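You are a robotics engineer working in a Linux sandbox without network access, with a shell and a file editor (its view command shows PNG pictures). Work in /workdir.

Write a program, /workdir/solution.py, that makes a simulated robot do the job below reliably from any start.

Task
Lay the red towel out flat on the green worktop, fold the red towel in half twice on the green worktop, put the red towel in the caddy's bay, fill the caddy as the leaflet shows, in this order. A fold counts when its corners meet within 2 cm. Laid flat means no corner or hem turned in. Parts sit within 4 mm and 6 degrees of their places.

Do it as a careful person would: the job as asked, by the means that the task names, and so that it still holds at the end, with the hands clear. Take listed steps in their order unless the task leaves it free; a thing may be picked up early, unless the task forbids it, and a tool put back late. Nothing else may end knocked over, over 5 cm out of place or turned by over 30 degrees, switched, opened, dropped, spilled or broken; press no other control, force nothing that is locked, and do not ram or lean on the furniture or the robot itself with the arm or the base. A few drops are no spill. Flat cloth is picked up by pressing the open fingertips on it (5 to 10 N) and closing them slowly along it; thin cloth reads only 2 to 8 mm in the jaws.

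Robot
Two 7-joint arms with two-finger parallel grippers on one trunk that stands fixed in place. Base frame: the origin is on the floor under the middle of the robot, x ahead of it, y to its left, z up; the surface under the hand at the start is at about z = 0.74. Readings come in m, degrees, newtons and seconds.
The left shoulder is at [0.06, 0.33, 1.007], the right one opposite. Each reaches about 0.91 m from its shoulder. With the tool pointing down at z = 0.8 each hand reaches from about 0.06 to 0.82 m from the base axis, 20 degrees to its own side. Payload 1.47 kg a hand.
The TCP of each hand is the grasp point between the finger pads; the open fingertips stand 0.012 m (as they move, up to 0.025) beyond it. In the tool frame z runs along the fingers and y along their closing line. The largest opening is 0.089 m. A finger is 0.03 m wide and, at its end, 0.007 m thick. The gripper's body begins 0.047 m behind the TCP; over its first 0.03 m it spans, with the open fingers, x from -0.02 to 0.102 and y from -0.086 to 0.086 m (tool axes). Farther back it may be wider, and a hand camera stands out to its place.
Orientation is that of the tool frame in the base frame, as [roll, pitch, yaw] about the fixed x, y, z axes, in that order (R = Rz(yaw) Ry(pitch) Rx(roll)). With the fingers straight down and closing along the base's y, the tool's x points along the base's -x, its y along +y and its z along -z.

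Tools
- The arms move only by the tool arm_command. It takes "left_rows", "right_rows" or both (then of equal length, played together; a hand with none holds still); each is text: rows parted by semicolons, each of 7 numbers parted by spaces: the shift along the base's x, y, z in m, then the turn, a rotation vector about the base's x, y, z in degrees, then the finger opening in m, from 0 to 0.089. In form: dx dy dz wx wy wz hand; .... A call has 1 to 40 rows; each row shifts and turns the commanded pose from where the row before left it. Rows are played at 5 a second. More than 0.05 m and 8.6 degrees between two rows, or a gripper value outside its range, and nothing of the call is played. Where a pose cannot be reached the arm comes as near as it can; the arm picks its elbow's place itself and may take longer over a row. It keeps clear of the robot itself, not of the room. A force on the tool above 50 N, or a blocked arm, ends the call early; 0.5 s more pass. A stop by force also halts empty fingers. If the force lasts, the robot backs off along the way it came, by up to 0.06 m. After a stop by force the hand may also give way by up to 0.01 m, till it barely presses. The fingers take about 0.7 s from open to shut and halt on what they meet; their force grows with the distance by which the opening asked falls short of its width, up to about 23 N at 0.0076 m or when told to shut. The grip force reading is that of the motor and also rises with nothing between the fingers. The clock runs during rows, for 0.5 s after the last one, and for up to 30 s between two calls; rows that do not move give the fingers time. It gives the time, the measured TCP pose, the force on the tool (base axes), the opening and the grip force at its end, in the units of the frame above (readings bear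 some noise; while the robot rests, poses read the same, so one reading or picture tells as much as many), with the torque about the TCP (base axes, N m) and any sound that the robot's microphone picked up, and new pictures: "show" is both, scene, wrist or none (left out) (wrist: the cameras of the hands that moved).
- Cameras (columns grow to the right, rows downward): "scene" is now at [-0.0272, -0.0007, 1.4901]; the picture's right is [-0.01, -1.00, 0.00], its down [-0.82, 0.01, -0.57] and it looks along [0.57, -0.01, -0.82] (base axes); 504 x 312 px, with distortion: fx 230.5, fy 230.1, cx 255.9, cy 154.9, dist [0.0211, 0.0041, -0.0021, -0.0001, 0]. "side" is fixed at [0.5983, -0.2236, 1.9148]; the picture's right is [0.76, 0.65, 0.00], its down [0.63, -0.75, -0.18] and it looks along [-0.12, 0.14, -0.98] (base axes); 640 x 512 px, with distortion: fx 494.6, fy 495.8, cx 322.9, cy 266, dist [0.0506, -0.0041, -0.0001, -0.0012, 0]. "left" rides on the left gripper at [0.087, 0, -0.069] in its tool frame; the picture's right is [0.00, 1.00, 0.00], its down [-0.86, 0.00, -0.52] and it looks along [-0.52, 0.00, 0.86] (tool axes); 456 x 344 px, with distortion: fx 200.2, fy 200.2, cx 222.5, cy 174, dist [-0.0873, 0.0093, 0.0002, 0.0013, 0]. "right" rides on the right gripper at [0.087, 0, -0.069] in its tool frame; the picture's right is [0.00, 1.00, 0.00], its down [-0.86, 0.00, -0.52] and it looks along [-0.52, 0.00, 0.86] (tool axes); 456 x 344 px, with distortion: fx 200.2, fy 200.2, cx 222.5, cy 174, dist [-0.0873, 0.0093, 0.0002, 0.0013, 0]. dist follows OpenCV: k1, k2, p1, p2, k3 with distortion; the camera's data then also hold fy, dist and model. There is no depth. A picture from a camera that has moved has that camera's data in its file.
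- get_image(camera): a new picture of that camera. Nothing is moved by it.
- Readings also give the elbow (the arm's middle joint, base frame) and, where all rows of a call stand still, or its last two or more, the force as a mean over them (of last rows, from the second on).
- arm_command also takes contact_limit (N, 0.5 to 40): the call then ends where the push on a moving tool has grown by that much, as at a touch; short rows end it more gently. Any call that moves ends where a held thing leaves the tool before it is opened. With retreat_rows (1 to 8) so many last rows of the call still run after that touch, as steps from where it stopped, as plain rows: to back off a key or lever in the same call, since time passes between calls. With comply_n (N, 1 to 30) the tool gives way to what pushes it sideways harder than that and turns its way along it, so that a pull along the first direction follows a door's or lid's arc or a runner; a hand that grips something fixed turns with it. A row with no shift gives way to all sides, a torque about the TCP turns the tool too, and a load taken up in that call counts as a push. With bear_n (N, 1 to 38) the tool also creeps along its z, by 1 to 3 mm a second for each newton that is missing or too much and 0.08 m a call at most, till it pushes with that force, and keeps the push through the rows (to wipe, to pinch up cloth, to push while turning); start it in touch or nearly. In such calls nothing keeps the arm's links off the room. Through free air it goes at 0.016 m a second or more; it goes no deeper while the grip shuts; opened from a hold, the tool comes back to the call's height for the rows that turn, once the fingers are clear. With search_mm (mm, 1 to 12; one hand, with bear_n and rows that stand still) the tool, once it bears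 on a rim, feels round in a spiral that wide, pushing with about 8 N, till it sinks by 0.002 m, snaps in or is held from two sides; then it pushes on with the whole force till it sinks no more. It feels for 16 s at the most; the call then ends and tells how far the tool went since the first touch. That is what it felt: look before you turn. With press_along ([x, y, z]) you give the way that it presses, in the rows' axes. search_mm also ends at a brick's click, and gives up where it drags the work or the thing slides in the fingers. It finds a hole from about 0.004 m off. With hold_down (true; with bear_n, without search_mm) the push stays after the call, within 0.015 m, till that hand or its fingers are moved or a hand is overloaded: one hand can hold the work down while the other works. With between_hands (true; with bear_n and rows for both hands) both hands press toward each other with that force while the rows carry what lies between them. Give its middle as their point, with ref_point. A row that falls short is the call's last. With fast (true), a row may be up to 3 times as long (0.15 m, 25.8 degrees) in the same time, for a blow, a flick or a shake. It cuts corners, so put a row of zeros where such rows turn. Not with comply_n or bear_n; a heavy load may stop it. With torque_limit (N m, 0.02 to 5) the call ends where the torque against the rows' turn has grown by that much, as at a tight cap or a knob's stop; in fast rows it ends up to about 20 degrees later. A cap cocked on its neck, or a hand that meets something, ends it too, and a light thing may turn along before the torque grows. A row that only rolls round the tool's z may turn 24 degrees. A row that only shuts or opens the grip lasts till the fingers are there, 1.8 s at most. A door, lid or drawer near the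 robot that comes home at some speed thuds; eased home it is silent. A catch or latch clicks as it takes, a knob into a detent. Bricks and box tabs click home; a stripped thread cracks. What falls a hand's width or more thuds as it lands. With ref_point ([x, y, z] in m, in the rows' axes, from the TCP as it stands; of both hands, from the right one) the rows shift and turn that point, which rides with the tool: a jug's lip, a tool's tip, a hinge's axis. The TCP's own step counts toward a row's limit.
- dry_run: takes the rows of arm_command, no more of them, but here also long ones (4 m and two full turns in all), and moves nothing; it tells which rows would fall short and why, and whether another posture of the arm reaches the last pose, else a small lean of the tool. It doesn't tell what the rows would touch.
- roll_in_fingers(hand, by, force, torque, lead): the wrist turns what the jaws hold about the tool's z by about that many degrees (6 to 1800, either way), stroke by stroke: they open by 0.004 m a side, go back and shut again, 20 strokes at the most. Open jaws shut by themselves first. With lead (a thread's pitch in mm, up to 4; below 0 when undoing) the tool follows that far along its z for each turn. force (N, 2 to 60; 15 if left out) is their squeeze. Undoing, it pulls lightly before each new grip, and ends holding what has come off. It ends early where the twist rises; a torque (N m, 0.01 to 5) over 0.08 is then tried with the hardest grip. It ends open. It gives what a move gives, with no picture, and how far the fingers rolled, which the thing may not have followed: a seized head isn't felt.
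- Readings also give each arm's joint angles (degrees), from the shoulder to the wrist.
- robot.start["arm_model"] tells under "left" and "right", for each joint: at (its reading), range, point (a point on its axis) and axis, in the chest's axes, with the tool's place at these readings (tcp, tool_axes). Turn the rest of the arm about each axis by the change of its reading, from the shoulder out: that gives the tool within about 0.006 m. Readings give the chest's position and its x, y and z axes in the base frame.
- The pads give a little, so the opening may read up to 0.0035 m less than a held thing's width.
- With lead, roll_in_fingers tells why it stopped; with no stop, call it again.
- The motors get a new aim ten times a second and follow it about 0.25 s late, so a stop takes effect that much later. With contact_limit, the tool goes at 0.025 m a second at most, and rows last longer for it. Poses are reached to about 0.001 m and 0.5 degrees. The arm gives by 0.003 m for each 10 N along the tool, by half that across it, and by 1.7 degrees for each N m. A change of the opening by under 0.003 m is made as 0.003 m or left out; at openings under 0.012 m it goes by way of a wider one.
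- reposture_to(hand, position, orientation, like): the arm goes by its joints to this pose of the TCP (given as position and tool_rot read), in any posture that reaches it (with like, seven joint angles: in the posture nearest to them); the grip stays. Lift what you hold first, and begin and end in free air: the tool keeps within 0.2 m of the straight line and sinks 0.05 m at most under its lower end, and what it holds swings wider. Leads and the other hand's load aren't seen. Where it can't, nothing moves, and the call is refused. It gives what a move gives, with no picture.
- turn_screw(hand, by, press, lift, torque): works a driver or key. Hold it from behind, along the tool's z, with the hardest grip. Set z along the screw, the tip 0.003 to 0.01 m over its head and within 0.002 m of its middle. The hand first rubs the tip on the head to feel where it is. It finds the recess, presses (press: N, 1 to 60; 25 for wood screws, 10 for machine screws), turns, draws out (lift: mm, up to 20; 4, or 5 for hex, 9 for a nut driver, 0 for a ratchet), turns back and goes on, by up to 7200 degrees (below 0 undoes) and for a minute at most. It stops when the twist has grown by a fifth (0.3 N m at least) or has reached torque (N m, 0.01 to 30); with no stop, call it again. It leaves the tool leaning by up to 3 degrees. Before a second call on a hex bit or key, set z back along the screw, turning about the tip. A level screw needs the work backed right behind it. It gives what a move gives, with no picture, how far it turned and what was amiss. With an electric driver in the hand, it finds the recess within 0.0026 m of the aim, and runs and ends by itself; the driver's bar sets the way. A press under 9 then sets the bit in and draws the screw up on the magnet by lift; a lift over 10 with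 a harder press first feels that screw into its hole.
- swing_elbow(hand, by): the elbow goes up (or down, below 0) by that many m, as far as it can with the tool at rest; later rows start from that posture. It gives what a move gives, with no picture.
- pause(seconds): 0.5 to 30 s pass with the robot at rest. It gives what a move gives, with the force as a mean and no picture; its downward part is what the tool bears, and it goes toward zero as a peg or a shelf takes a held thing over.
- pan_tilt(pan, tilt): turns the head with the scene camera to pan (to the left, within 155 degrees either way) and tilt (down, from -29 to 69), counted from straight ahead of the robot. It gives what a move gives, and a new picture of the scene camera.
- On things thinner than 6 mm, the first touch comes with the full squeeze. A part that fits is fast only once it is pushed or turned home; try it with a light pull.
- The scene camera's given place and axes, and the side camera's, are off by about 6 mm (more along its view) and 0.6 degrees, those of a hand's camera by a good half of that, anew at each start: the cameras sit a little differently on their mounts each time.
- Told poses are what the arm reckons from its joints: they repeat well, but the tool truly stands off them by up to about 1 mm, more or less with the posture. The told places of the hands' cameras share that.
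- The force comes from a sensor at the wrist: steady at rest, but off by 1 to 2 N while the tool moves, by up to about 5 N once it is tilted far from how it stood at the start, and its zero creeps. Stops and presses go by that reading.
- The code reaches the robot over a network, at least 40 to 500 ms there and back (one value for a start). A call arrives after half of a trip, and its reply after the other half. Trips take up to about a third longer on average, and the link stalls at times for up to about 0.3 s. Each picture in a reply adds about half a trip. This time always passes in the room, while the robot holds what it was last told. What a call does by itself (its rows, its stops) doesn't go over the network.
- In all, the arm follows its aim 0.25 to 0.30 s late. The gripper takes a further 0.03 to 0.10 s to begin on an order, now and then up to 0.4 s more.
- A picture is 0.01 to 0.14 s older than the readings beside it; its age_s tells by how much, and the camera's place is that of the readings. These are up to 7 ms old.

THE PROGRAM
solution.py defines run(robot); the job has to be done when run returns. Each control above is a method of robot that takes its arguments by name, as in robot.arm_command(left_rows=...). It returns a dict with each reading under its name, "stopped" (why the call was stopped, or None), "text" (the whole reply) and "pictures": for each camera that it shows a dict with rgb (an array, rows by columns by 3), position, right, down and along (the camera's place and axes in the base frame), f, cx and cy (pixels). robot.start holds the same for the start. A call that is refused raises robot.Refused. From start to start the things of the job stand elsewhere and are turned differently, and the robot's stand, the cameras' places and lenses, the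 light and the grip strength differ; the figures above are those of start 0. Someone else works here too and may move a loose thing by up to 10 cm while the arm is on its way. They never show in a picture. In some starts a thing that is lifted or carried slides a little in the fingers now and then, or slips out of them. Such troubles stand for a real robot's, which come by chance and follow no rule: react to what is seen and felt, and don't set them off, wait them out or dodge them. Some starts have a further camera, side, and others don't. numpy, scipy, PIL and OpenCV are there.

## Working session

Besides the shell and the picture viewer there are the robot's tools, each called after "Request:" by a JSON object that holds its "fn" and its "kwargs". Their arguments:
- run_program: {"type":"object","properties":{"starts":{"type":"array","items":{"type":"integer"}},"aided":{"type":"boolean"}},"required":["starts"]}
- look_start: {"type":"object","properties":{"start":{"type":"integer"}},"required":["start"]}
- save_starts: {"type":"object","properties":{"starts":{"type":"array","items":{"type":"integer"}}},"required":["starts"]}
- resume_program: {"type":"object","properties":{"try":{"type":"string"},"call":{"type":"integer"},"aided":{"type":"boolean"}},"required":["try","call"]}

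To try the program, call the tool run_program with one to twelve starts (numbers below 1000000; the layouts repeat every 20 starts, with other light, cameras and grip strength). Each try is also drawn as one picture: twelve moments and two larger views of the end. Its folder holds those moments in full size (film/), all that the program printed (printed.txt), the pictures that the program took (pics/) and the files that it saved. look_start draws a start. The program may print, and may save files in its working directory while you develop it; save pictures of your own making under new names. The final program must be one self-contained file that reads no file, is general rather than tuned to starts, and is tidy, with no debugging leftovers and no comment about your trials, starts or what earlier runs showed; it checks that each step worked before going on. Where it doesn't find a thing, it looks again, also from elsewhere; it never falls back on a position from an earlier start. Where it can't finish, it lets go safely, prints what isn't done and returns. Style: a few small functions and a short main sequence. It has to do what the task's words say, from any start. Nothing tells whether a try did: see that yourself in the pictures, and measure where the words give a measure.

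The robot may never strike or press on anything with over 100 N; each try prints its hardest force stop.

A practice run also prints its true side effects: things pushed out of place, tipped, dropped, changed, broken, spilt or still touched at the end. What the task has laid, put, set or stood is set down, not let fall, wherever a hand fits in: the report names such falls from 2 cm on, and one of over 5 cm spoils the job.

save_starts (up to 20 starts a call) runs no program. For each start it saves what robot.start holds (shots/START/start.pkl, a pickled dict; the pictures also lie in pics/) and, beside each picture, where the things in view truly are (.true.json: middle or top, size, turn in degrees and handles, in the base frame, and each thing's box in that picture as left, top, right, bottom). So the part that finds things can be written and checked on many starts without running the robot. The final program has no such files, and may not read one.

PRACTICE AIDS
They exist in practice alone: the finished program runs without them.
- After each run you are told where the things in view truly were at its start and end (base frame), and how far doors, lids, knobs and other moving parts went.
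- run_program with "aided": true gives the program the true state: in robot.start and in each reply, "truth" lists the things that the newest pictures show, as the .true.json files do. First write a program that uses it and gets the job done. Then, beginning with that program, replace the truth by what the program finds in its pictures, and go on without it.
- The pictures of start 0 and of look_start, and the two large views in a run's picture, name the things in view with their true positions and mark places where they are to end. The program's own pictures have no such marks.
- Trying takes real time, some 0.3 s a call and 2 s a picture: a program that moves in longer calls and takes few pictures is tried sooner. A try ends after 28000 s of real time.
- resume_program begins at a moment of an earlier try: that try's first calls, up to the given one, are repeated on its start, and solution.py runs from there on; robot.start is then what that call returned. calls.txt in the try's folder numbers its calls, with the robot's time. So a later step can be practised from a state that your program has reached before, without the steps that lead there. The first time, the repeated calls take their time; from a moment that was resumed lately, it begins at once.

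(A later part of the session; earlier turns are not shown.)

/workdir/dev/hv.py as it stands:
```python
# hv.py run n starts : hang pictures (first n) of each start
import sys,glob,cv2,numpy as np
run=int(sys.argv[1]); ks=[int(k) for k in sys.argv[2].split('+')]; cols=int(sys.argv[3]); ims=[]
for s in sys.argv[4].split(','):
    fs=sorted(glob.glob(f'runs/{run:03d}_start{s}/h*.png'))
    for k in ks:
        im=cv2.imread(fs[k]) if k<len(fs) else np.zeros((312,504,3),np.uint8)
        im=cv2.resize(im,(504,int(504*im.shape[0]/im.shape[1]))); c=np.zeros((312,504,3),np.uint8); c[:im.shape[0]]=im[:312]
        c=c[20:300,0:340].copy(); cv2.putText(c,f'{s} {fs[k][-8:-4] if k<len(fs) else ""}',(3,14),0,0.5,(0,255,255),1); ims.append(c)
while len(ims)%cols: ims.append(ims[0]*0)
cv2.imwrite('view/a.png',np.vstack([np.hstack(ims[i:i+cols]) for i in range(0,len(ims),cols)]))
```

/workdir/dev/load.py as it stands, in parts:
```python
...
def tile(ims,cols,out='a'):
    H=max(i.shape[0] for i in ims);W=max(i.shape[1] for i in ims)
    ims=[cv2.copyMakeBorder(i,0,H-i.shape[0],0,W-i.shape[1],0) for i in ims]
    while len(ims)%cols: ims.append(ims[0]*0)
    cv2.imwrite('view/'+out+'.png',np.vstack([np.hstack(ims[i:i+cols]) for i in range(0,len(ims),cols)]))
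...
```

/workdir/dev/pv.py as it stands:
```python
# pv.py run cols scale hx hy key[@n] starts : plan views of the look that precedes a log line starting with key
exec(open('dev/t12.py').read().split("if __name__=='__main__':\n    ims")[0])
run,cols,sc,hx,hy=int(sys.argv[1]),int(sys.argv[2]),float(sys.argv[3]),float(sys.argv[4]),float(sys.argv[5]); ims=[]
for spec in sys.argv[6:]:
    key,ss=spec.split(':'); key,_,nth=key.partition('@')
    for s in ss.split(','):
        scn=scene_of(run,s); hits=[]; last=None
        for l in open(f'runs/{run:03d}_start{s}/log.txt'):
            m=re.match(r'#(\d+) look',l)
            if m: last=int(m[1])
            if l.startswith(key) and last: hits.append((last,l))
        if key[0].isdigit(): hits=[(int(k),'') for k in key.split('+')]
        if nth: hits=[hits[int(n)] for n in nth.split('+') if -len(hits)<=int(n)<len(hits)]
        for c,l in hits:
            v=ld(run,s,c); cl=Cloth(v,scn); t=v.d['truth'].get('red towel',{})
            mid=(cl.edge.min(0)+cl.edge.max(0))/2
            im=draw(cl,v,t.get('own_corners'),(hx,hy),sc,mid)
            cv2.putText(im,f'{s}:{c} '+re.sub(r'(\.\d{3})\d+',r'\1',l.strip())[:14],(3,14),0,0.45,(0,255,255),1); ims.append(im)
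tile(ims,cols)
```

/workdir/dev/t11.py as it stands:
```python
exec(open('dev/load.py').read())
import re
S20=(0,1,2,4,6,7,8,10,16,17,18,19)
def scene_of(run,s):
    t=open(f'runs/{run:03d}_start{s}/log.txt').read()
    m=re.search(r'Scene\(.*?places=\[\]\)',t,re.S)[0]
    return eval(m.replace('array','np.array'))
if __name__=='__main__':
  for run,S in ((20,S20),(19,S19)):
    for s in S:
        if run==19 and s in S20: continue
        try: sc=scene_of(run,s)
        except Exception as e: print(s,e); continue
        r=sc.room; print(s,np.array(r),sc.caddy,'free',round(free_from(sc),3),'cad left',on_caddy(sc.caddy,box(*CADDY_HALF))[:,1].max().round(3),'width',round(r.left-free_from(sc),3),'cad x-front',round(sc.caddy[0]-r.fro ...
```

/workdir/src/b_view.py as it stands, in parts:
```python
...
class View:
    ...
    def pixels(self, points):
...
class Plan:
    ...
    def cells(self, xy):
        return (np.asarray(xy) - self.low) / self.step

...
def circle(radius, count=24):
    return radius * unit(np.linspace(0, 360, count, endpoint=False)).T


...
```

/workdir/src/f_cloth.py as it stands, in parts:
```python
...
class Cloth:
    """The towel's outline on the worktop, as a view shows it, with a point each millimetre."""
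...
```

Request:
{"fn": "run_program", "kwargs": {"starts": [0,9,1,16,20,29,21,36,40,49,41,56], "aided": true}}

```text
start 0: the program ran to its end; ended at 61 s after 25 calls; force stops 0; side effects: none; picture: runs/023_start0/film.png
truly, at the start (base frame, m): red towel middle [0.486, 0.391, 0.755], its own corners [[0.424, 0.437, 0.741], [0.395, 0.29, 0.742], [0.565, 0.272, 0.741], [0.647, 0.469, 0.741]], 37% lying open; green worktop top [0.56, 0.0, 0.74], turned 90.0 degrees; caddy's bay top [0.453, -0.216, 0.746], turned -96.0 degrees; barbecue caddy middle [0.45, -0.25, 0.757], turned -96.0 degrees; ketchup bottle middle [0.454, -0.467, 0.818], turned -83.0 degrees; mustard bottle middle [0.458, -0.546, 0.818], turned -80.0 degrees; salt pot middle [0.379, -0.552, 0.781], turned 153.0 degrees; pepper pot middle [0.361, -0.473, 0.781], turned -17.0 degrees; leaflet middle [0.729, -0.312, 0.873], turned -90.0 degrees
truly, at the end (base frame, m): red towel middle [0.486, 0.391, 0.755], its own corners [[0.424, 0.437, 0.741], [0.395, 0.29, 0.742], [0.565, 0.272, 0.741], [0.647, 0.469, 0.741]], 37% lying open; green worktop top [0.56, 0.0, 0.74], turned 90.0 degrees; caddy's bay top [0.453, -0.216, 0.746], turned -96.0 degrees; barbecue caddy middle [0.45, -0.25, 0.757], turned -96.0 degrees; ketchup bottle middle [0.454, -0.467, 0.818], turned -83.0 degrees; mustard bottle middle [0.458, -0.546, 0.818], turned -80.0 degrees; salt pot middle [0.379, -0.552, 0.781], turned 153.0 degrees; pepper pot middle [0.361, -0.473, 0.781], turned -17.0 degrees; leaflet middle [0.729, -0.312, 0.873], turned -90.0 degrees
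the right hand did not get to its place

start 9: the program ran to its end; ended at 62 s after 25 calls; force stops 0; side effects: none; picture: runs/023_start9/film.png
truly, at the start (base frame, m): red towel middle [0.417, 0.257, 0.759], its own corners [[0.351, 0.308, 0.741], [0.337, 0.15, 0.741], [0.509, 0.174, 0.741], [0.535, 0.375, 0.741]], 32% lying open; green worktop top [0.46, -0.1, 0.74], turned 90.0 degrees; caddy's bay top [0.345, -0.265, 0.746], turned -87.0 degrees; barbecue caddy middle [0.347, -0.299, 0.757], turned -87.0 degrees; ketchup bottle middle [0.308, -0.537, 0.818], turned 100.0 degrees; mustard bottle middle [0.375, -0.609, 0.818], turned 76.0 degrees; salt pot middle [0.482, -0.538, 0.781], turned 148.0 degrees; pepper pot middle [0.326, -0.692, 0.781], turned 61.0 degrees
truly, at the end (base frame, m): red towel middle [0.417, 0.257, 0.759], its own corners [[0.351, 0.308, 0.741], [0.337, 0.15, 0.741], [0.509, 0.174, 0.741], [0.535, 0.375, 0.741]], 32% lying open; green worktop top [0.46, -0.1, 0.74], turned 90.0 degrees; caddy's bay top [0.345, -0.265, 0.746], turned -87.0 degrees; barbecue caddy middle [0.347, -0.299, 0.757], turned -87.0 degrees; ketchup bottle middle [0.308, -0.537, 0.818], turned 100.0 degrees; mustard bottle middle [0.375, -0.609, 0.818], turned 76.0 degrees; salt pot middle [0.482, -0.538, 0.781], turned 148.0 degrees; pepper pot middle [0.326, -0.692, 0.781], turned 61.0 degrees; leaflet middle [0.634, -0.44, 0.873], turned -90.0 degrees
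the right hand did not get to its place

start 1: the program ran to its end; ended at 56 s after 24 calls; force stops 0; side effects: none; picture: runs/023_start1/film.png
truly, at the start (base frame, m): red towel middle [0.628, 0.329, 0.759], its own corners [[0.579, 0.387, 0.741], [0.555, 0.257, 0.746], [0.681, 0.203, 0.741], [0.742, 0.36, 0.741]], 29% lying open; green worktop top [0.66, -0.05, 0.74], turned 90.0 degrees; caddy's bay top [0.537, -0.288, 0.746], turned -91.0 degrees; barbecue caddy middle [0.537, -0.322, 0.757], turned -91.0 degrees; ketchup bottle middle [0.461, -0.665, 0.818], turned 3.0 degrees; mustard bottle middle [0.409, -0.532, 0.818], turned -59.0 degrees; salt pot middle [0.645, -0.568, 0.781], turned 0.0 degrees; pepper pot middle [0.558, -0.551, 0.781], turned 126.0 degrees
truly, at the end (base frame, m): red towel middle [0.628, 0.329, 0.759], its own corners [[0.579, 0.387, 0.741], [0.555, 0.257, 0.746], [0.681, 0.203, 0.741], [0.742, 0.36, 0.741]], 29% lying open; green worktop top [0.66, -0.05, 0.74], turned 90.0 degrees; caddy's bay top [0.537, -0.288, 0.746], turned -91.0 degrees; barbecue caddy middle [0.537, -0.322, 0.757], turned -91.0 degrees; ketchup bottle middle [0.461, -0.665, 0.818], turned 3.0 degrees; mustard bottle middle [0.409, -0.532, 0.818], turned -59.0 degrees; salt pot middle [0.645, -0.568, 0.781], turned 0.0 degrees; pepper pot middle [0.558, -0.551, 0.781], turned 126.0 degrees; leaflet middle [0.824, -0.397, 0.873], turned -88.0 degrees
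the right hand did not get to its place

start 16: the program ran to its end; ended at 149 s after 49 calls; force stops 0; side effects: none; picture: runs/023_start16/film.png
truly, at the start (base frame, m): red towel middle [0.639, 0.382, 0.758], its own corners [[0.588, 0.443, 0.741], [0.545, 0.331, 0.763], [0.663, 0.239, 0.741], [0.792, 0.429, 0.741]], 32% lying open; green worktop top [0.61, -0.05, 0.74], turned 90.0 degrees; caddy's bay top [0.513, -0.273, 0.746], turned -85.0 degrees; barbecue caddy middle [0.517, -0.307, 0.757], turned -85.0 degrees; ketchup bottle middle [0.494, -0.508, 0.818], turned -4.0 degrees; mustard bottle middle [0.412, -0.576, 0.818], turned 18.0 degrees; salt pot middle [0.559, -0.549, 0.781], turned 13.0 degrees; pepper pot middle [0.569, -0.629, 0.781], turned -60.0 degrees
truly, at the end (base frame, m): red towel middle [0.507, 0.162, 0.743], its own corners [[0.358, -0.039, 0.747], [0.596, -0.045, 0.741], [0.646, 0.376, 0.741], [0.362, 0.362, 0.741]], 89% lying open; green worktop top [0.61, -0.05, 0.74], turned 90.0 degrees; caddy's bay top [0.513, -0.273, 0.746], turned -85.0 degrees; barbecue caddy middle [0.517, -0.307, 0.757], turned -85.0 degrees; ketchup bottle middle [0.494, -0.508, 0.818], turned -4.0 degrees; mustard bottle middle [0.412, -0.576, 0.818], turned 18.0 degrees; salt pot middle [0.559, -0.549, 0.781], turned 13.0 degrees; pepper pot middle [0.569, -0.629, 0.781], turned -60.0 degrees; leaflet middle [0.784, -0.39, 0.873], turned -90.0 degrees

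start 20: the program ran to its end; ended at 82 s after 28 calls; force stops 0; side effects: none; picture: runs/023_start20/film.png
truly, at the start (base frame, m): red towel middle [0.486, 0.391, 0.755], its own corners [[0.424, 0.437, 0.741], [0.395, 0.29, 0.742], [0.565, 0.272, 0.741], [0.647, 0.469, 0.741]], 37% lying open; green worktop top [0.56, 0.0, 0.74], turned 90.0 degrees; caddy's bay top [0.453, -0.216, 0.746], turned -96.0 degrees; barbecue caddy middle [0.45, -0.25, 0.757], turned -96.0 degrees; ketchup bottle middle [0.454, -0.467, 0.818], turned -83.0 degrees; mustard bottle middle [0.458, -0.546, 0.818], turned -80.0 degrees; salt pot middle [0.379, -0.552, 0.781], turned 153.0 degrees; pepper pot middle [0.361, -0.473, 0.781], turned -17.0 degrees; leaflet middle [0.729, -0.312, 0.873], turned -90.0 degrees
truly, at the end (base frame, m): red towel middle [0.491, 0.391, 0.755], its own corners [[0.424, 0.437, 0.741], [0.395, 0.29, 0.742], [0.542, 0.232, 0.741], [0.67, 0.484, 0.743]], 42% lying open; green worktop top [0.56, 0.0, 0.74], turned 90.0 degrees; caddy's bay top [0.453, -0.216, 0.746], turned -96.0 degrees; barbecue caddy middle [0.45, -0.25, 0.757], turned -96.0 degrees; ketchup bottle middle [0.454, -0.467, 0.818], turned -83.0 degrees; mustard bottle middle [0.458, -0.546, 0.818], turned -80.0 degrees; salt pot middle [0.379, -0.552, 0.781], turned 153.0 degrees; pepper pot middle [0.361, -0.473, 0.781], turned -17.0 degrees; leaflet middle [0.729, -0.312, 0.873], turned -90.0 degrees
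the towel slipped

start 29: the program ran to its end; ended at 132 s after 48 calls; force stops 0; side effects: none; picture: runs/023_start29/film.png
truly, at the start (base frame, m): red towel middle [0.417, 0.258, 0.759], its own corners [[0.351, 0.309, 0.741], [0.337, 0.15, 0.741], [0.509, 0.174, 0.741], [0.535, 0.375, 0.741]], 32% lying open; green worktop top [0.46, -0.1, 0.74], turned 90.0 degrees; caddy's bay top [0.346, -0.265, 0.746], turned -87.0 degrees; barbecue caddy middle [0.347, -0.299, 0.757], turned -87.0 degrees; ketchup bottle middle [0.308, -0.537, 0.818], turned 100.0 degrees; mustard bottle middle [0.375, -0.609, 0.818], turned 76.0 degrees; salt pot middle [0.482, -0.538, 0.781], turned 148.0 degrees; pepper pot middle [0.326, -0.692, 0.781], turned 61.0 degrees
truly, at the end (base frame, m): red towel middle [0.379, 0.099, 0.744], its own corners [[0.308, -0.039, 0.741], [0.508, -0.03, 0.745], [0.548, 0.273, 0.741], [0.27, 0.32, 0.745]], 79% lying open; green worktop top [0.46, -0.1, 0.74], turned 90.0 degrees; caddy's bay top [0.346, -0.265, 0.746], turned -87.0 degrees; barbecue caddy middle [0.347, -0.299, 0.757], turned -87.0 degrees; ketchup bottle middle [0.308, -0.537, 0.818], turned 100.0 degrees; mustard bottle middle [0.375, -0.609, 0.818], turned 76.0 degrees; salt pot middle [0.482, -0.538, 0.781], turned 148.0 degrees; pepper pot middle [0.326, -0.692, 0.781], turned 61.0 degrees; leaflet middle [0.634, -0.44, 0.873], turned -90.0 degrees

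start 21: the program ran to its end; ended at 84 s after 30 calls; force stops 0; side effects: none; picture: runs/023_start21/film.png
truly, at the start (base frame, m): red towel middle [0.628, 0.329, 0.759], its own corners [[0.579, 0.387, 0.741], [0.555, 0.257, 0.746], [0.681, 0.203, 0.741], [0.742, 0.36, 0.741]], 29% lying open; green worktop top [0.66, -0.05, 0.74], turned 90.0 degrees; caddy's bay top [0.537, -0.288, 0.746], turned -91.0 degrees; barbecue caddy middle [0.537, -0.322, 0.757], turned -91.0 degrees; ketchup bottle middle [0.461, -0.665, 0.818], turned 3.0 degrees; mustard bottle middle [0.409, -0.532, 0.818], turned -59.0 degrees; salt pot middle [0.645, -0.568, 0.781], turned 0.0 degrees; pepper pot middle [0.558, -0.551, 0.781], turned 126.0 degrees
truly, at the end (base frame, m): red towel middle [0.636, 0.331, 0.758], its own corners [[0.579, 0.386, 0.741], [0.555, 0.257, 0.746], [0.692, 0.182, 0.741], [0.775, 0.377, 0.741]], 33% lying open; green worktop top [0.66, -0.05, 0.74], turned 90.0 degrees; caddy's bay top [0.537, -0.288, 0.746], turned -91.0 degrees; barbecue caddy middle [0.537, -0.322, 0.757], turned -91.0 degrees; ketchup bottle middle [0.461, -0.665, 0.818], turned 3.0 degrees; mustard bottle middle [0.409, -0.532, 0.818], turned -59.0 degrees; salt pot middle [0.645, -0.568, 0.781], turned 0.0 degrees; pepper pot middle [0.558, -0.551, 0.781], turned 126.0 degrees; leaflet middle [0.824, -0.397, 0.873], turned -88.0 degrees
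the towel slipped

start 36: the program ran to its end; ended at 90 s after 31 calls; force stops 0; side effects: none; picture: runs/023_start36/film.png
truly, at the start (base frame, m): red towel middle [0.639, 0.382, 0.758], its own corners [[0.587, 0.443, 0.741], [0.544, 0.331, 0.763], [0.663, 0.239, 0.741], [0.792, 0.43, 0.741]], 32% lying open; green worktop top [0.61, -0.05, 0.74], turned 90.0 degrees; caddy's bay top [0.514, -0.273, 0.746], turned -84.0 degrees; barbecue caddy middle [0.517, -0.306, 0.757], turned -84.0 degrees; ketchup bottle middle [0.494, -0.508, 0.818], turned -4.0 degrees; mustard bottle middle [0.413, -0.576, 0.818], turned 18.0 degrees; salt pot middle [0.559, -0.548, 0.781], turned 13.0 degrees; pepper pot middle [0.57, -0.628, 0.781], turned -60.0 degrees; leaflet middle [0.784, -0.39, 0.873], turned -90.0 degrees
truly, at the end (base frame, m): red towel middle [0.645, 0.382, 0.758], its own corners [[0.587, 0.443, 0.741], [0.545, 0.331, 0.763], [0.678, 0.229, 0.741], [0.783, 0.444, 0.741]], 32% lying open; green worktop top [0.61, -0.05, 0.74], turned 90.0 degrees; caddy's bay top [0.514, -0.273, 0.746], turned -84.0 degrees; barbecue caddy middle [0.517, -0.306, 0.757], turned -84.0 degrees; ketchup bottle middle [0.494, -0.508, 0.818], turned -4.0 degrees; mustard bottle middle [0.413, -0.576, 0.818], turned 18.0 degrees; salt pot middle [0.559, -0.548, 0.781], turned 13.0 degrees; pepper pot middle [0.57, -0.628, 0.781], turned -60.0 degrees; leaflet middle [0.784, -0.39, 0.873], turned -90.0 degrees
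the towel slipped

start 40: the program ran to its end; ended at 76 s after 28 calls; force stops 0; side effects: none; picture: runs/023_start40/film.png
truly, at the start (base frame, m): red towel middle [0.486, 0.391, 0.755], its own corners [[0.424, 0.437, 0.741], [0.395, 0.29, 0.742], [0.565, 0.272, 0.741], [0.647, 0.468, 0.741]], 37% lying open; green worktop top [0.56, 0.0, 0.74], turned 90.0 degrees; caddy's bay top [0.453, -0.216, 0.746], turned -96.0 degrees; barbecue caddy middle [0.449, -0.25, 0.757], turned -96.0 degrees; ketchup bottle middle [0.454, -0.467, 0.818], turned -83.0 degrees; mustard bottle middle [0.457, -0.547, 0.818], turned -80.0 degrees; salt pot middle [0.379, -0.552, 0.781], turned 153.0 degrees; pepper pot middle [0.361, -0.473, 0.781], turned -17.0 degrees; leaflet middle [0.729, -0.312, 0.873], turned -90.0 degrees
truly, at the end (base frame, m): red towel middle [0.493, 0.394, 0.755], its own corners [[0.424, 0.437, 0.741], [0.395, 0.29, 0.742], [0.565, 0.246, 0.741], [0.636, 0.497, 0.743]], 40% lying open; green worktop top [0.56, 0.0, 0.74], turned 90.0 degrees; caddy's bay top [0.453, -0.216, 0.746], turned -96.0 degrees; barbecue caddy middle [0.449, -0.25, 0.757], turned -96.0 degrees; ketchup bottle middle [0.454, -0.467, 0.818], turned -83.0 degrees; mustard bottle middle [0.457, -0.547, 0.818], turned -80.0 degrees; salt pot middle [0.379, -0.552, 0.781], turned 153.0 degrees; pepper pot middle [0.361, -0.473, 0.781], turned -17.0 degrees; leaflet middle [0.729, -0.312, 0.873], turned -90.0 degrees
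the towel slipped

start 49: the program ran to its end; ended at 140 s after 48 calls; force stops 0; side effects: none; picture: runs/023_start49/film.png
truly, at the start (base frame, m): red towel middle [0.417, 0.257, 0.759], its own corners [[0.351, 0.308, 0.741], [0.337, 0.15, 0.741], [0.509, 0.174, 0.741], [0.535, 0.375, 0.741]], 32% lying open; green worktop top [0.46, -0.1, 0.74], turned 90.0 degrees; caddy's bay top [0.345, -0.265, 0.746], turned -87.0 degrees; barbecue caddy middle [0.347, -0.299, 0.757], turned -87.0 degrees; ketchup bottle middle [0.308, -0.537, 0.818], turned 100.0 degrees; mustard bottle middle [0.375, -0.609, 0.818], turned 76.0 degrees; salt pot middle [0.482, -0.538, 0.781], turned 148.0 degrees; pepper pot middle [0.326, -0.692, 0.781], turned 61.0 degrees; leaflet middle [0.634, -0.44, 0.873], turned -90.0 degrees
truly, at the end (base frame, m): red towel middle [0.353, 0.123, 0.746], its own corners [[0.277, -0.067, 0.743], [0.412, -0.037, 0.741], [0.528, 0.259, 0.741], [0.274, 0.362, 0.741]], 59% lying open; green worktop top [0.46, -0.1, 0.74], turned 90.0 degrees; caddy's bay top [0.345, -0.265, 0.746], turned -87.0 degrees; barbecue caddy middle [0.347, -0.299, 0.757], turned -87.0 degrees; ketchup bottle middle [0.308, -0.537, 0.818], turned 100.0 degrees; mustard bottle middle [0.375, -0.609, 0.818], turned 76.0 degrees; salt pot middle [0.482, -0.538, 0.781], turned 148.0 degrees; pepper pot middle [0.326, -0.692, 0.781], turned 61.0 degrees; leaflet middle [0.634, -0.44, 0.873], turned -90.0 degrees

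start 41: the program ran to its end; ended at 93 s after 28 calls; force stops 0; side effects: none; picture: runs/023_start41/film.png
truly, at the start (base frame, m): red towel middle [0.628, 0.329, 0.759], its own corners [[0.579, 0.387, 0.741], [0.555, 0.257, 0.746], [0.681, 0.203, 0.741], [0.742, 0.36, 0.741]], 29% lying open; green worktop top [0.66, -0.05, 0.74], turned 90.0 degrees; caddy's bay top [0.537, -0.288, 0.746], turned -91.0 degrees; barbecue caddy middle [0.537, -0.322, 0.757], turned -91.0 degrees; ketchup bottle middle [0.461, -0.665, 0.818], turned 3.0 degrees; mustard bottle middle [0.409, -0.532, 0.818], turned -59.0 degrees; salt pot middle [0.645, -0.568, 0.781], turned 0.0 degrees; pepper pot middle [0.558, -0.551, 0.781], turned 126.0 degrees
truly, at the end (base frame, m): red towel middle [0.634, 0.326, 0.759], its own corners [[0.579, 0.388, 0.741], [0.555, 0.257, 0.746], [0.683, 0.164, 0.741], [0.756, 0.365, 0.741]], 29% lying open; green worktop top [0.66, -0.05, 0.74], turned 90.0 degrees; caddy's bay top [0.537, -0.288, 0.746], turned -91.0 degrees; barbecue caddy middle [0.537, -0.322, 0.757], turned -91.0 degrees; ketchup bottle middle [0.461, -0.665, 0.818], turned 3.0 degrees; mustard bottle middle [0.409, -0.532, 0.818], turned -59.0 degrees; salt pot middle [0.645, -0.568, 0.781], turned 0.0 degrees; pepper pot middle [0.558, -0.551, 0.781], turned 126.0 degrees; leaflet middle [0.824, -0.397, 0.873], turned -88.0 degrees
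the towel slipped

start 56: the program ran to its end; ended at 80 s after 28 calls; force stops 0; side effects: none; picture: runs/023_start56/film.png
truly, at the start (base frame, m): red towel middle [0.639, 0.382, 0.758], its own corners [[0.587, 0.443, 0.741], [0.544, 0.331, 0.763], [0.663, 0.239, 0.741], [0.792, 0.43, 0.741]], 32% lying open; green worktop top [0.61, -0.05, 0.74], turned 90.0 degrees; caddy's bay top [0.514, -0.273, 0.746], turned -84.0 degrees; barbecue caddy middle [0.517, -0.306, 0.757], turned -84.0 degrees; ketchup bottle middle [0.494, -0.508, 0.818], turned -4.0 degrees; mustard bottle middle [0.413, -0.576, 0.818], turned 18.0 degrees; salt pot middle [0.559, -0.548, 0.781], turned 13.0 degrees; pepper pot middle [0.57, -0.628, 0.781], turned -60.0 degrees
truly, at the end (base frame, m): red towel middle [0.643, 0.384, 0.758], its own corners [[0.587, 0.443, 0.741], [0.544, 0.331, 0.763], [0.67, 0.24, 0.741], [0.817, 0.435, 0.741]], 34% lying open; green worktop top [0.61, -0.05, 0.74], turned 90.0 degrees; caddy's bay top [0.514, -0.273, 0.746], turned -84.0 degrees; barbecue caddy middle [0.517, -0.306, 0.757], turned -84.0 degrees; ketchup bottle middle [0.494, -0.508, 0.818], turned -4.0 degrees; mustard bottle middle [0.413, -0.576, 0.818], turned 18.0 degrees; salt pot middle [0.559, -0.548, 0.781], turned 13.0 degrees; pepper pot middle [0.57, -0.628, 0.781], turned -60.0 degrees; leaflet middle [0.784, -0.39, 0.873], turned -90.0 degrees
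the towel slipped
```

```bash
cd /workdir; for s in 0 9 1; do echo == $s; grep -A3 -m1 '^corner' runs/023_start$s/log.txt | cut -c1-330; done; for s in 20 21 36 40 41 56; do echo == $s; sed -n '/^grips/,/^FAILED/p' runs/023_start$s/log.txt | sed -E 's/ j\[[^]]*\]//g; s/ +/ /g; s/([^0-9])0\./\1./g' | cut -c1-250; done
```

```text
== 0
corner right Tip(xy=array([0.396, 0.293]), inward=np.float64(53.7092191585208), angle=np.float64(87.7649991490508), blunt=np.float64(0.0039144369330829055), bent=np.float64(0.000765491922507765))
#16 t=44.7 (4.9) R [0.406 0.19  0.871] [39  3  6] F[0.0, 0.0, 0.1] w0.0601 j[ 25  37  40  93 -28  53  34]  right hand out of reach, approached as far as the arm can: row 9 (row 9: the arm would meet the other arm; short by 0.004 m and 0.
FAILED the right hand did not get to its place
#17 t=46.6 (1.9) L [0.381 0.259 1.145] [ 0 20  0] F[0.0, 0.3, 0.2] w0.0548 j[  2 -44   9 130   3  74   9] 
== 9
corner right Tip(xy=array([0.34 , 0.156]), inward=np.float64(62.717608873459945), angle=np.float64(89.61169586513901), blunt=np.float64(0.0031325250176002573), bent=np.float64(0.0006938533418249621))
#15 t=43.8 (4.1) R [0.355 0.077 0.87 ] [46  0  0] F[-0.1, 0.0, -0.6] w0.0575 j[ 17  16  40 118 -13  50  18]  right hand out of reach, approached as far as the arm can: row 9 (row 9: the arm would meet the other arm; short by 0.026 m and 4.
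FAILED the right hand did not get to its place
#16 t=44.9 swing left [-0.176 -0.01   0.24 ] [-0.169  0.009  0.245] None
== 1
corner right Tip(xy=array([0.556, 0.261]), inward=np.float64(64.13255020476564), angle=np.float64(74.31652243955176), blunt=np.float64(0.004135075908931733), bent=np.float64(0.002382159051812904))
#15 t=41.4 (4.2) R [0.547 0.162 0.87 ] [48 12 15] F[-0.2, -0.1, -0.1] w0.0564 j[ 26  39  24  88 -20  37   9]  right hand out of reach, approached as far as the arm can: row 11 (row 11: the arm would meet the other arm; short by 0.044 m and 
FAILED the right hand did not get to its place
#16 t=43.2 (1.8) L [0.485 0.183 1.145] [ 0 20  0] F[0.2, -0.3, 0.3] w0.0548 j[  0 -21  18 114   0  67  18] 
== 20
grips {'left': array([ .616, .442, .769, 40.411, . , . , .05 ]), 'right': array([ .555, .297, .769, -82.131, 14.26 , 18.046, .05 ])} .04941654684725017 0
#15 t=46.0 (6.0) L [.616 .442 .83 ] [40 0 0] F[.0, .0, -.1] w.0501 
#16 t=51.0 (5.0) R [.557 .297 .831] [-82 14 18] F[-.1, .1, .1] w.0496 
#17 t=52.6 (1.6) L [.616 .441 .769] [40 0 0] F[.0, .0, .0] w.0501 R [.555 .298 .773] [-82 15 18] F[-1.2, -.3, 4.9] w.0501 
#18 t=60.6 (8.0) L [.619 .442 .766] [41 0 0] F[-.2, .7, 6.8] w.0045 R [.558 .299 .769] [-82 15 18] F[-1.1, -1.1, 6.7] w.0011 
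#19 t=62.2 (1.6) L [.617 .442 .824] [41 0 0] F[-.1, .1, -.3] w.002 R [.557 .298 .822] [-82 14 18] F[-.2, -.4, -.9] w.0011 
FAILED the towel slipped
== 21
grips {'left': array([ .734, .338, .769, 40.066, . , . , .05 ]), 'right': array([ .677, .22 , .769, -103.973, 24.637, 21.955, .05 ])} .05023794062181066 0
#15 t=42.6 (5.0) L [.734 .338 .829] [40 0 0] F[-.1, -.1, -.2] w.0504 
#16 t=47.0 (4.4) R [.666 .195 .871] [-98 23 21] F[.1, -.4, .0] w.0518 
#17 t=48.9 (1.9) R [.677 .22 .831] [-104 25 22] F[.4, -.4, -.1] w.0493 
#18 t=50.1 (1.2) L [.735 .338 .769] [40 0 0] F[-.1, -.1, .4] w.0504 R [.678 .222 .776] [-104 25 22] F[-1.4, .1, 5.3] w.0497 
#19 t=63.3 (13.2) L [.737 .339 .766] [40 0 0] F[-1.7, .6, 8.8] w.0025 R [.686 .225 .768] [-104 25 22] F[1.9, -.3, 7.1] w.0068 
#20 t=64.8 (1.5) L [.735 .338 .823] [40 0 0] F[.0, -.1, .4] w.0025 R [.683 .224 .82 ] [-104 24 22] F[.4, -.3, .1] w.0 stopped in row 3 (right hand): the held thing left the tool; the commanded pose is now the measured one
FAILED the towel slipped
== 36
grips {'left': array([ .761, .4 , .769, 35.394, . , . , .05 ]), 'right': array([ .664, .267, .769, -108.466, 31.298, 30.926, .05 ])} .09950059900296829 0
#16 t=42.8 (6.2) L [.762 .4 .831] [36 0 0] F[.1, -.1, -.2] w.0502 
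#17 t=47.6 (4.8) R [.651 .244 .87 ] [-103 30 29] F[-.1, -.6, -.5] w.0524 
#18 t=48.7 (1.1) R [.664 .269 .835] [-108 32 31] F[-.2, -.5, 1.1] w.049 
#19 t=49.8 (1.1) L [.761 .4 .769] [36 0 0] F[.1, .0, .1] w.0502 R [.665 .27 .774] [-108 31 31] F[-1.9, .6, 6.5] w.0502 
#20 t=67.5 (17.7) L [.763 .4 .767] [35 0 0] F[-1.5, -.1, 8.0] w.0019 R [.675 .276 .769] [-109 32 32] F[2.2, -.5, 10.3] w.0015 
#21 t=69.6 (2.1) L [.762 .4 .823] [35 0 0] F[.0, .2, -.1] w.0019 R [.671 .272 .814] [-109 31 31] F[-.4, -.4, -.6] w.0015 
FAILED the towel slipped
== 40
grips {'left': array([ .619, .439, .769, 41.569, . , . , .05 ]), 'right': array([ .553, .32 , .769, -82.172, 16.925, 22.306, .05 ])} .03493659923268484 0
#15 t=40.4 (4.9) L [.619 .439 .83 ] [42 0 0] F[.3, .3, .1] w.0496 
#16 t=45.0 (4.6) R [.553 .319 .83 ] [-82 17 22] F[.1, .1, -.1] w.0499 
#17 t=46.0 (1.0) L [.619 .44 .769] [42 0 0] F[.4, .3, 1.1] w.0496 R [.554 .321 .775] [-82 17 23] F[-.9, -.6, 5.4] w.0499 
#18 t=59.2 (13.2) L [.621 .44 .766] [42 1 0] F[.2, .2, 7.5] w.002 R [.561 .327 .768] [-82 18 23] F[1.7, 1.3, 9.0] w.0 
#19 t=60.5 (1.3) L [.619 .44 .81 ] [42 0 0] F[.3, .2, .2] w.002 R [.557 .325 .803] [-82 17 22] F[.0, .1, -.2] w.0 stopped in row 3 (right hand): the held thing left the tool; the commanded pose is now the measured one
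FAILED the towel slipped
== 41
grips {'left': array([ .734, .338, .769, 38.999, . , . , .05 ]), 'right': array([ .683, .244, .769, -103.583, 30.866, 28.483, .05 ])} .043890688243471906 0
#15 t=49.3 (5.7) L [.734 .338 .83 ] [39 0 0] F[.0, .3, -.8] w.05 
#16 t=54.5 (5.2) R [.684 .245 .835] [-104 31 29] F[-.1, .0, 1.7] w.0496 
#17 t=55.9 (1.4) L [.735 .338 .769] [39 0 0] F[-.1, .2, .3] w.05 R [.681 .246 .773] [-103 31 29] F[-2.2, .8, 6.2] w.0504 
#18 t=69.7 (13.8) L [.736 .338 .767] [39 1 0] F[-1.7, .5, 8.3] w.0076 R [.695 .25 .769] [-104 32 29] F[5.0, -1.0, 11.2] w.0028 
#19 t=71.4 (1.7) L [.735 .338 .823] [39 0 0] F[-.4, .4, -.3] w.002 R [.689 .248 .814] [-104 31 28] F[-.4, -.3, -.3] w.0028 
FAILED the towel slipped
== 56
grips {'left': array([ .76 , .402, .769, 36.185, . , . , .05 ]), 'right': array([ .672, .291, .769, -107.566, 42.103, 42.748, .05 ])} .08217458127959552 0
#15 t=45.1 (6.6) L [.761 .403 .831] [36 0 0] F[-.3, .2, .1] w.05 
#16 t=50.8 (5.7) R [.672 .29 .83 ] [-108 42 43] F[-.5, .5, -.4] w.0504 
#17 t=52.2 (1.4) L [.76 .402 .769] [36 0 0] F[-.2, .0, .3] w.0497 R [.674 .294 .784] [-108 42 42] F[1.0, 2.7, 12.5] w.0504 
#18 t=56.6 (4.4) L [.762 .403 .766] [36 0 0] F[-1.4, -.2, 7.4] w.0024 R [.675 .294 .784] [-108 42 41] F[-.5, 3.4, 13.7] w.0 
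#19 t=58.1 (1.5) L [.76 .403 .821] [36 0 0] F[.4, -.1, -.5] w.0021 R [.673 .292 .814] [-108 42 43] F[-.1, .4, .2] w.0 
FAILED the towel slipped
```

```bash
cd /workdir && python3 dev/pv.py 23 4 0.75 0.24 0.3 span:16 neighbour:16 flat@1:16 flat@0:29 neighbour:29 flat@1:29 neighbour:49 flat@1:49; cp view/a.png view/b.png; python3 dev/hv.py 23 0+1 6 16,29,49; python3 - <<'E'
import cv2,numpy as np
a,b=cv2.imread('/workdir/view/a.png'),cv2.imread('/workdir/view/b.png'); a=cv2.resize(a,(b.shape[1],int(a.shape[0]*b.shape[1]/a.shape[1]))); cv2.imwrite('/workdir/view/a.png',np.vstack([b,a]))
E
for s in 16 29 49; do grep -B1 -E '^stretch' runs/023_start$s/log.txt | sed -E 's/ j\[[^]]*\]//g; s/ +/ /g; s/([^0-9])0\./\1./g' | cut -c1-200; done
```

```text
#26 t=88.0 (4.0) L [.618 .282 .825] [85 0 0] F[-1.5, -2.9, .1] w.0021 R [ .436 -.055 .83 ] [75 0 0] F[1.0, 1.9, .0] w.0016 stopped in row 15 (right hand): the force on the tool changed by as much as w
stretch .3827550728234976 True
--
#39 t=121.7 (1.8) L [.646 .355 .83 ] [90 0 0] F[-1.2, -2.2, .2] w.0021 R [.497 .025 .826] [20 0 0] F[.9, 1.8, .3] w.0029 stopped in row 4 (left hand): the force on the tool changed by as much as was a
stretch .36196371708372904 True
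#21 t=62.4 (2.4) L [.518 .35 .825] [60 -3 -5] F[.0, -2.2, .5] w.002 R [.494 .165 .825] [-77 -1 6] F[-.1, 2.1, .0] w.0023 stopped in row 8 (right hand): the force on the tool changed by as much as was 
stretch .18303971379173672 True
--
#38 t=107.8 (1.5) L [.294 .372 .829] [135 0 0] F[.5, -3.0, .2] w.002 R [.304 .085 .827] [58 0 0] F[-.5, 2.7, .2] w.0023 stopped in row 4 (right hand): the force on the tool changed by as much as was a
stretch .2872160778490643 True
#21 t=64.6 (2.5) L [.522 .356 .826] [ 60 -6 -11] F[-.5, -2.2, -.7] w.002 R [.49 .193 .824] [-77 -3 12] F[.2, 2.2, -.1] w.0024 stopped in row 8 (right hand): the force on the tool changed by as much as
stretch .15798099692234116 True
--
#38 t=112.7 (3.0) L [.291 .399 .83 ] [135 0 0] F[.6, -2.0, -.5] w.002 R [.349 .04 .826] [58 0 0] F[-.3, 2.4, -.1] w.0024 stopped in row 11 (left hand): the force on the tool changed by as much as was 
stretch .3631783814553263 True
```

View /workdir/view/a.png

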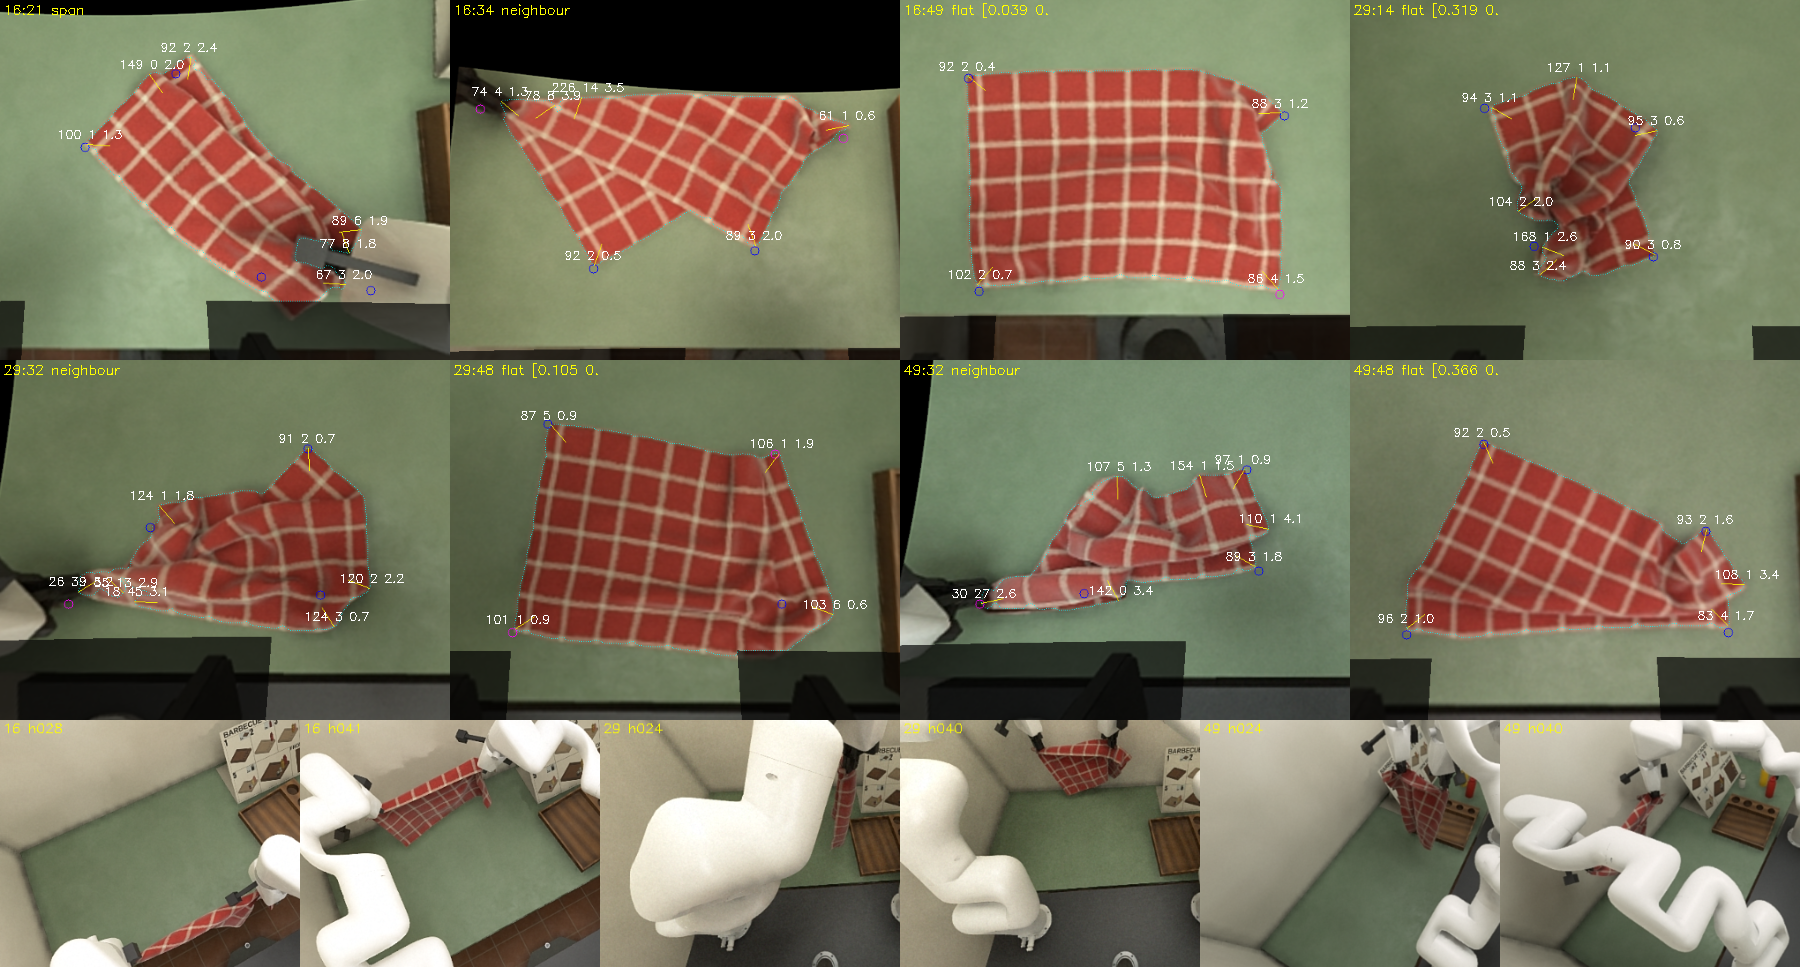

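```bash
cd /workdir
cat > dev/t19.py <<'E'
exec(open('dev/t12.py').read().split("if __name__=='__main__':\n    ims")[0])
ims=[]
for run,s,c in [(23,16,49),(22,21,117),(22,24,121),(22,5,107),(22,29,84),(22,4,50)]:
    sc=scene_of(run,s); v=ld(run,s,c); cl=Cloth(v,sc); p=cl.plan
    inner=ndimage.binary_erosion(cl.mask,iterations=8); out=~ndimage.binary_dilation(cl.mask,iterations=20)&ndimage.binary_dilation(cl.mask,iterations=50)&p.seen&(p.xy[...,0]>sc.room.front+.01)
    r=p.red[inner]; R=inner&(p.red>np.percentile(r,60)); W=inner&(p.red<np.percentile(r,3))
    print(s,[np.round([np.median(l[m]) for l in (p.red,p.blue,p.light)],2).tolist() for m in (R,W,out)],np.round([np.percentile(l[out],[1,99]) for l in (p.red,p.blue,p.red+p.blue)],2).tolist())
    C=np.array(v.d['truth']['red towel']['own_corners']); m=np.int32(p.cells((C[3,:2]*3+C[0,:2])/4))
    rows,cols=v.pixels(np.dstack([p.xy,np.full(p.xy.shape[:2],p.z)])).astype(np.float32); im=cv2.remap(v.picture['rgb'][...,::-1].copy(),cols,rows,cv2.INTER_CUBIC)
    g=lambda a:cv2.cvtColor(np.uint8(np.clip(np.nan_to_num(a)*255,0,255)),cv2.COLOR_GRAY2BGR)
    cover=np.exp(p.light)*(p.red+1.5*p.blue)
    for a in (im,g(p.red+p.blue),g(cover)):
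        a=a.copy(); cv2.circle(a,tuple(np.int32(p.cells(C[3,:2]))[::-1].tolist()),1,(255,0,0),-1)
        a=cv2.copyMakeBorder(a,200,200,200,200,0)[m[0]+200-50:m[0]+200+50,m[1]+200-140:m[1]+200+140][::-1,::-1]; ims.append(cv2.resize(a,None,fx=2,fy=2))
tile(ims,3)
E
python3 dev/t19.py
```

```text
16 [[1.0499999523162842, 0.09000000357627869, -0.27000001072883606], [0.30000001192092896, 0.10999999940395355, 0.30000001192092896], [0.0, 0.009999999776482582, 0.07000000029802322]] [[-0.01, 0.02], [-0.01, 0.05], [-0.01, 0.06]]
21 [[1.0399999618530273, 0.09000000357627869, -0.30000001192092896], [0.28999999165534973, 0.10999999940395355, 0.27000001072883606], [0.0, 0.009999999776482582, 0.05999999865889549]] [[-0.02, 0.03], [-0.01, 0.07], [-0.02, 0.09]]
24 [[1.0499999523162842, 0.09000000357627869, -0.27000001072883606], [0.3100000023841858, 0.10000000149011612, 0.3100000023841858], [0.009999999776482582, 0.019999999552965164, 0.11999999731779099]] [[-0.01, 0.02], [-0.02, 0.05], [-0.03, 0.06]]
5 [[1.0700000524520874, 0.09000000357627869, -0.23000000417232513], [0.28999999165534973, 0.10999999940395355, 0.3400000035762787], [0.0, 0.009999999776482582, 0.07999999821186066]] [[-0.02, 0.02], [-0.02, 0.06], [-0.04, 0.08]]
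29 [[1.0800000429153442, 0.07000000029802322, -0.3100000023841858], [0.3100000023841858, 0.10999999940395355, 0.28999999165534973], [0.0, 0.019999999552965164, 0.10000000149011612]] [[-0.01, 0.02], [-0.03, 0.07], [-0.02, 0.08]]
4 [[1.0099999904632568, 0.09000000357627869, -0.14000000059604645], [0.30000001192092896, 0.11999999731779099, 0.3799999952316284], [0.0, 0.019999999552965164, 0.1599999964237213]] [[-0.01, 0.02], [-0.02, 0.04], [-0.03, 0.05]]
```

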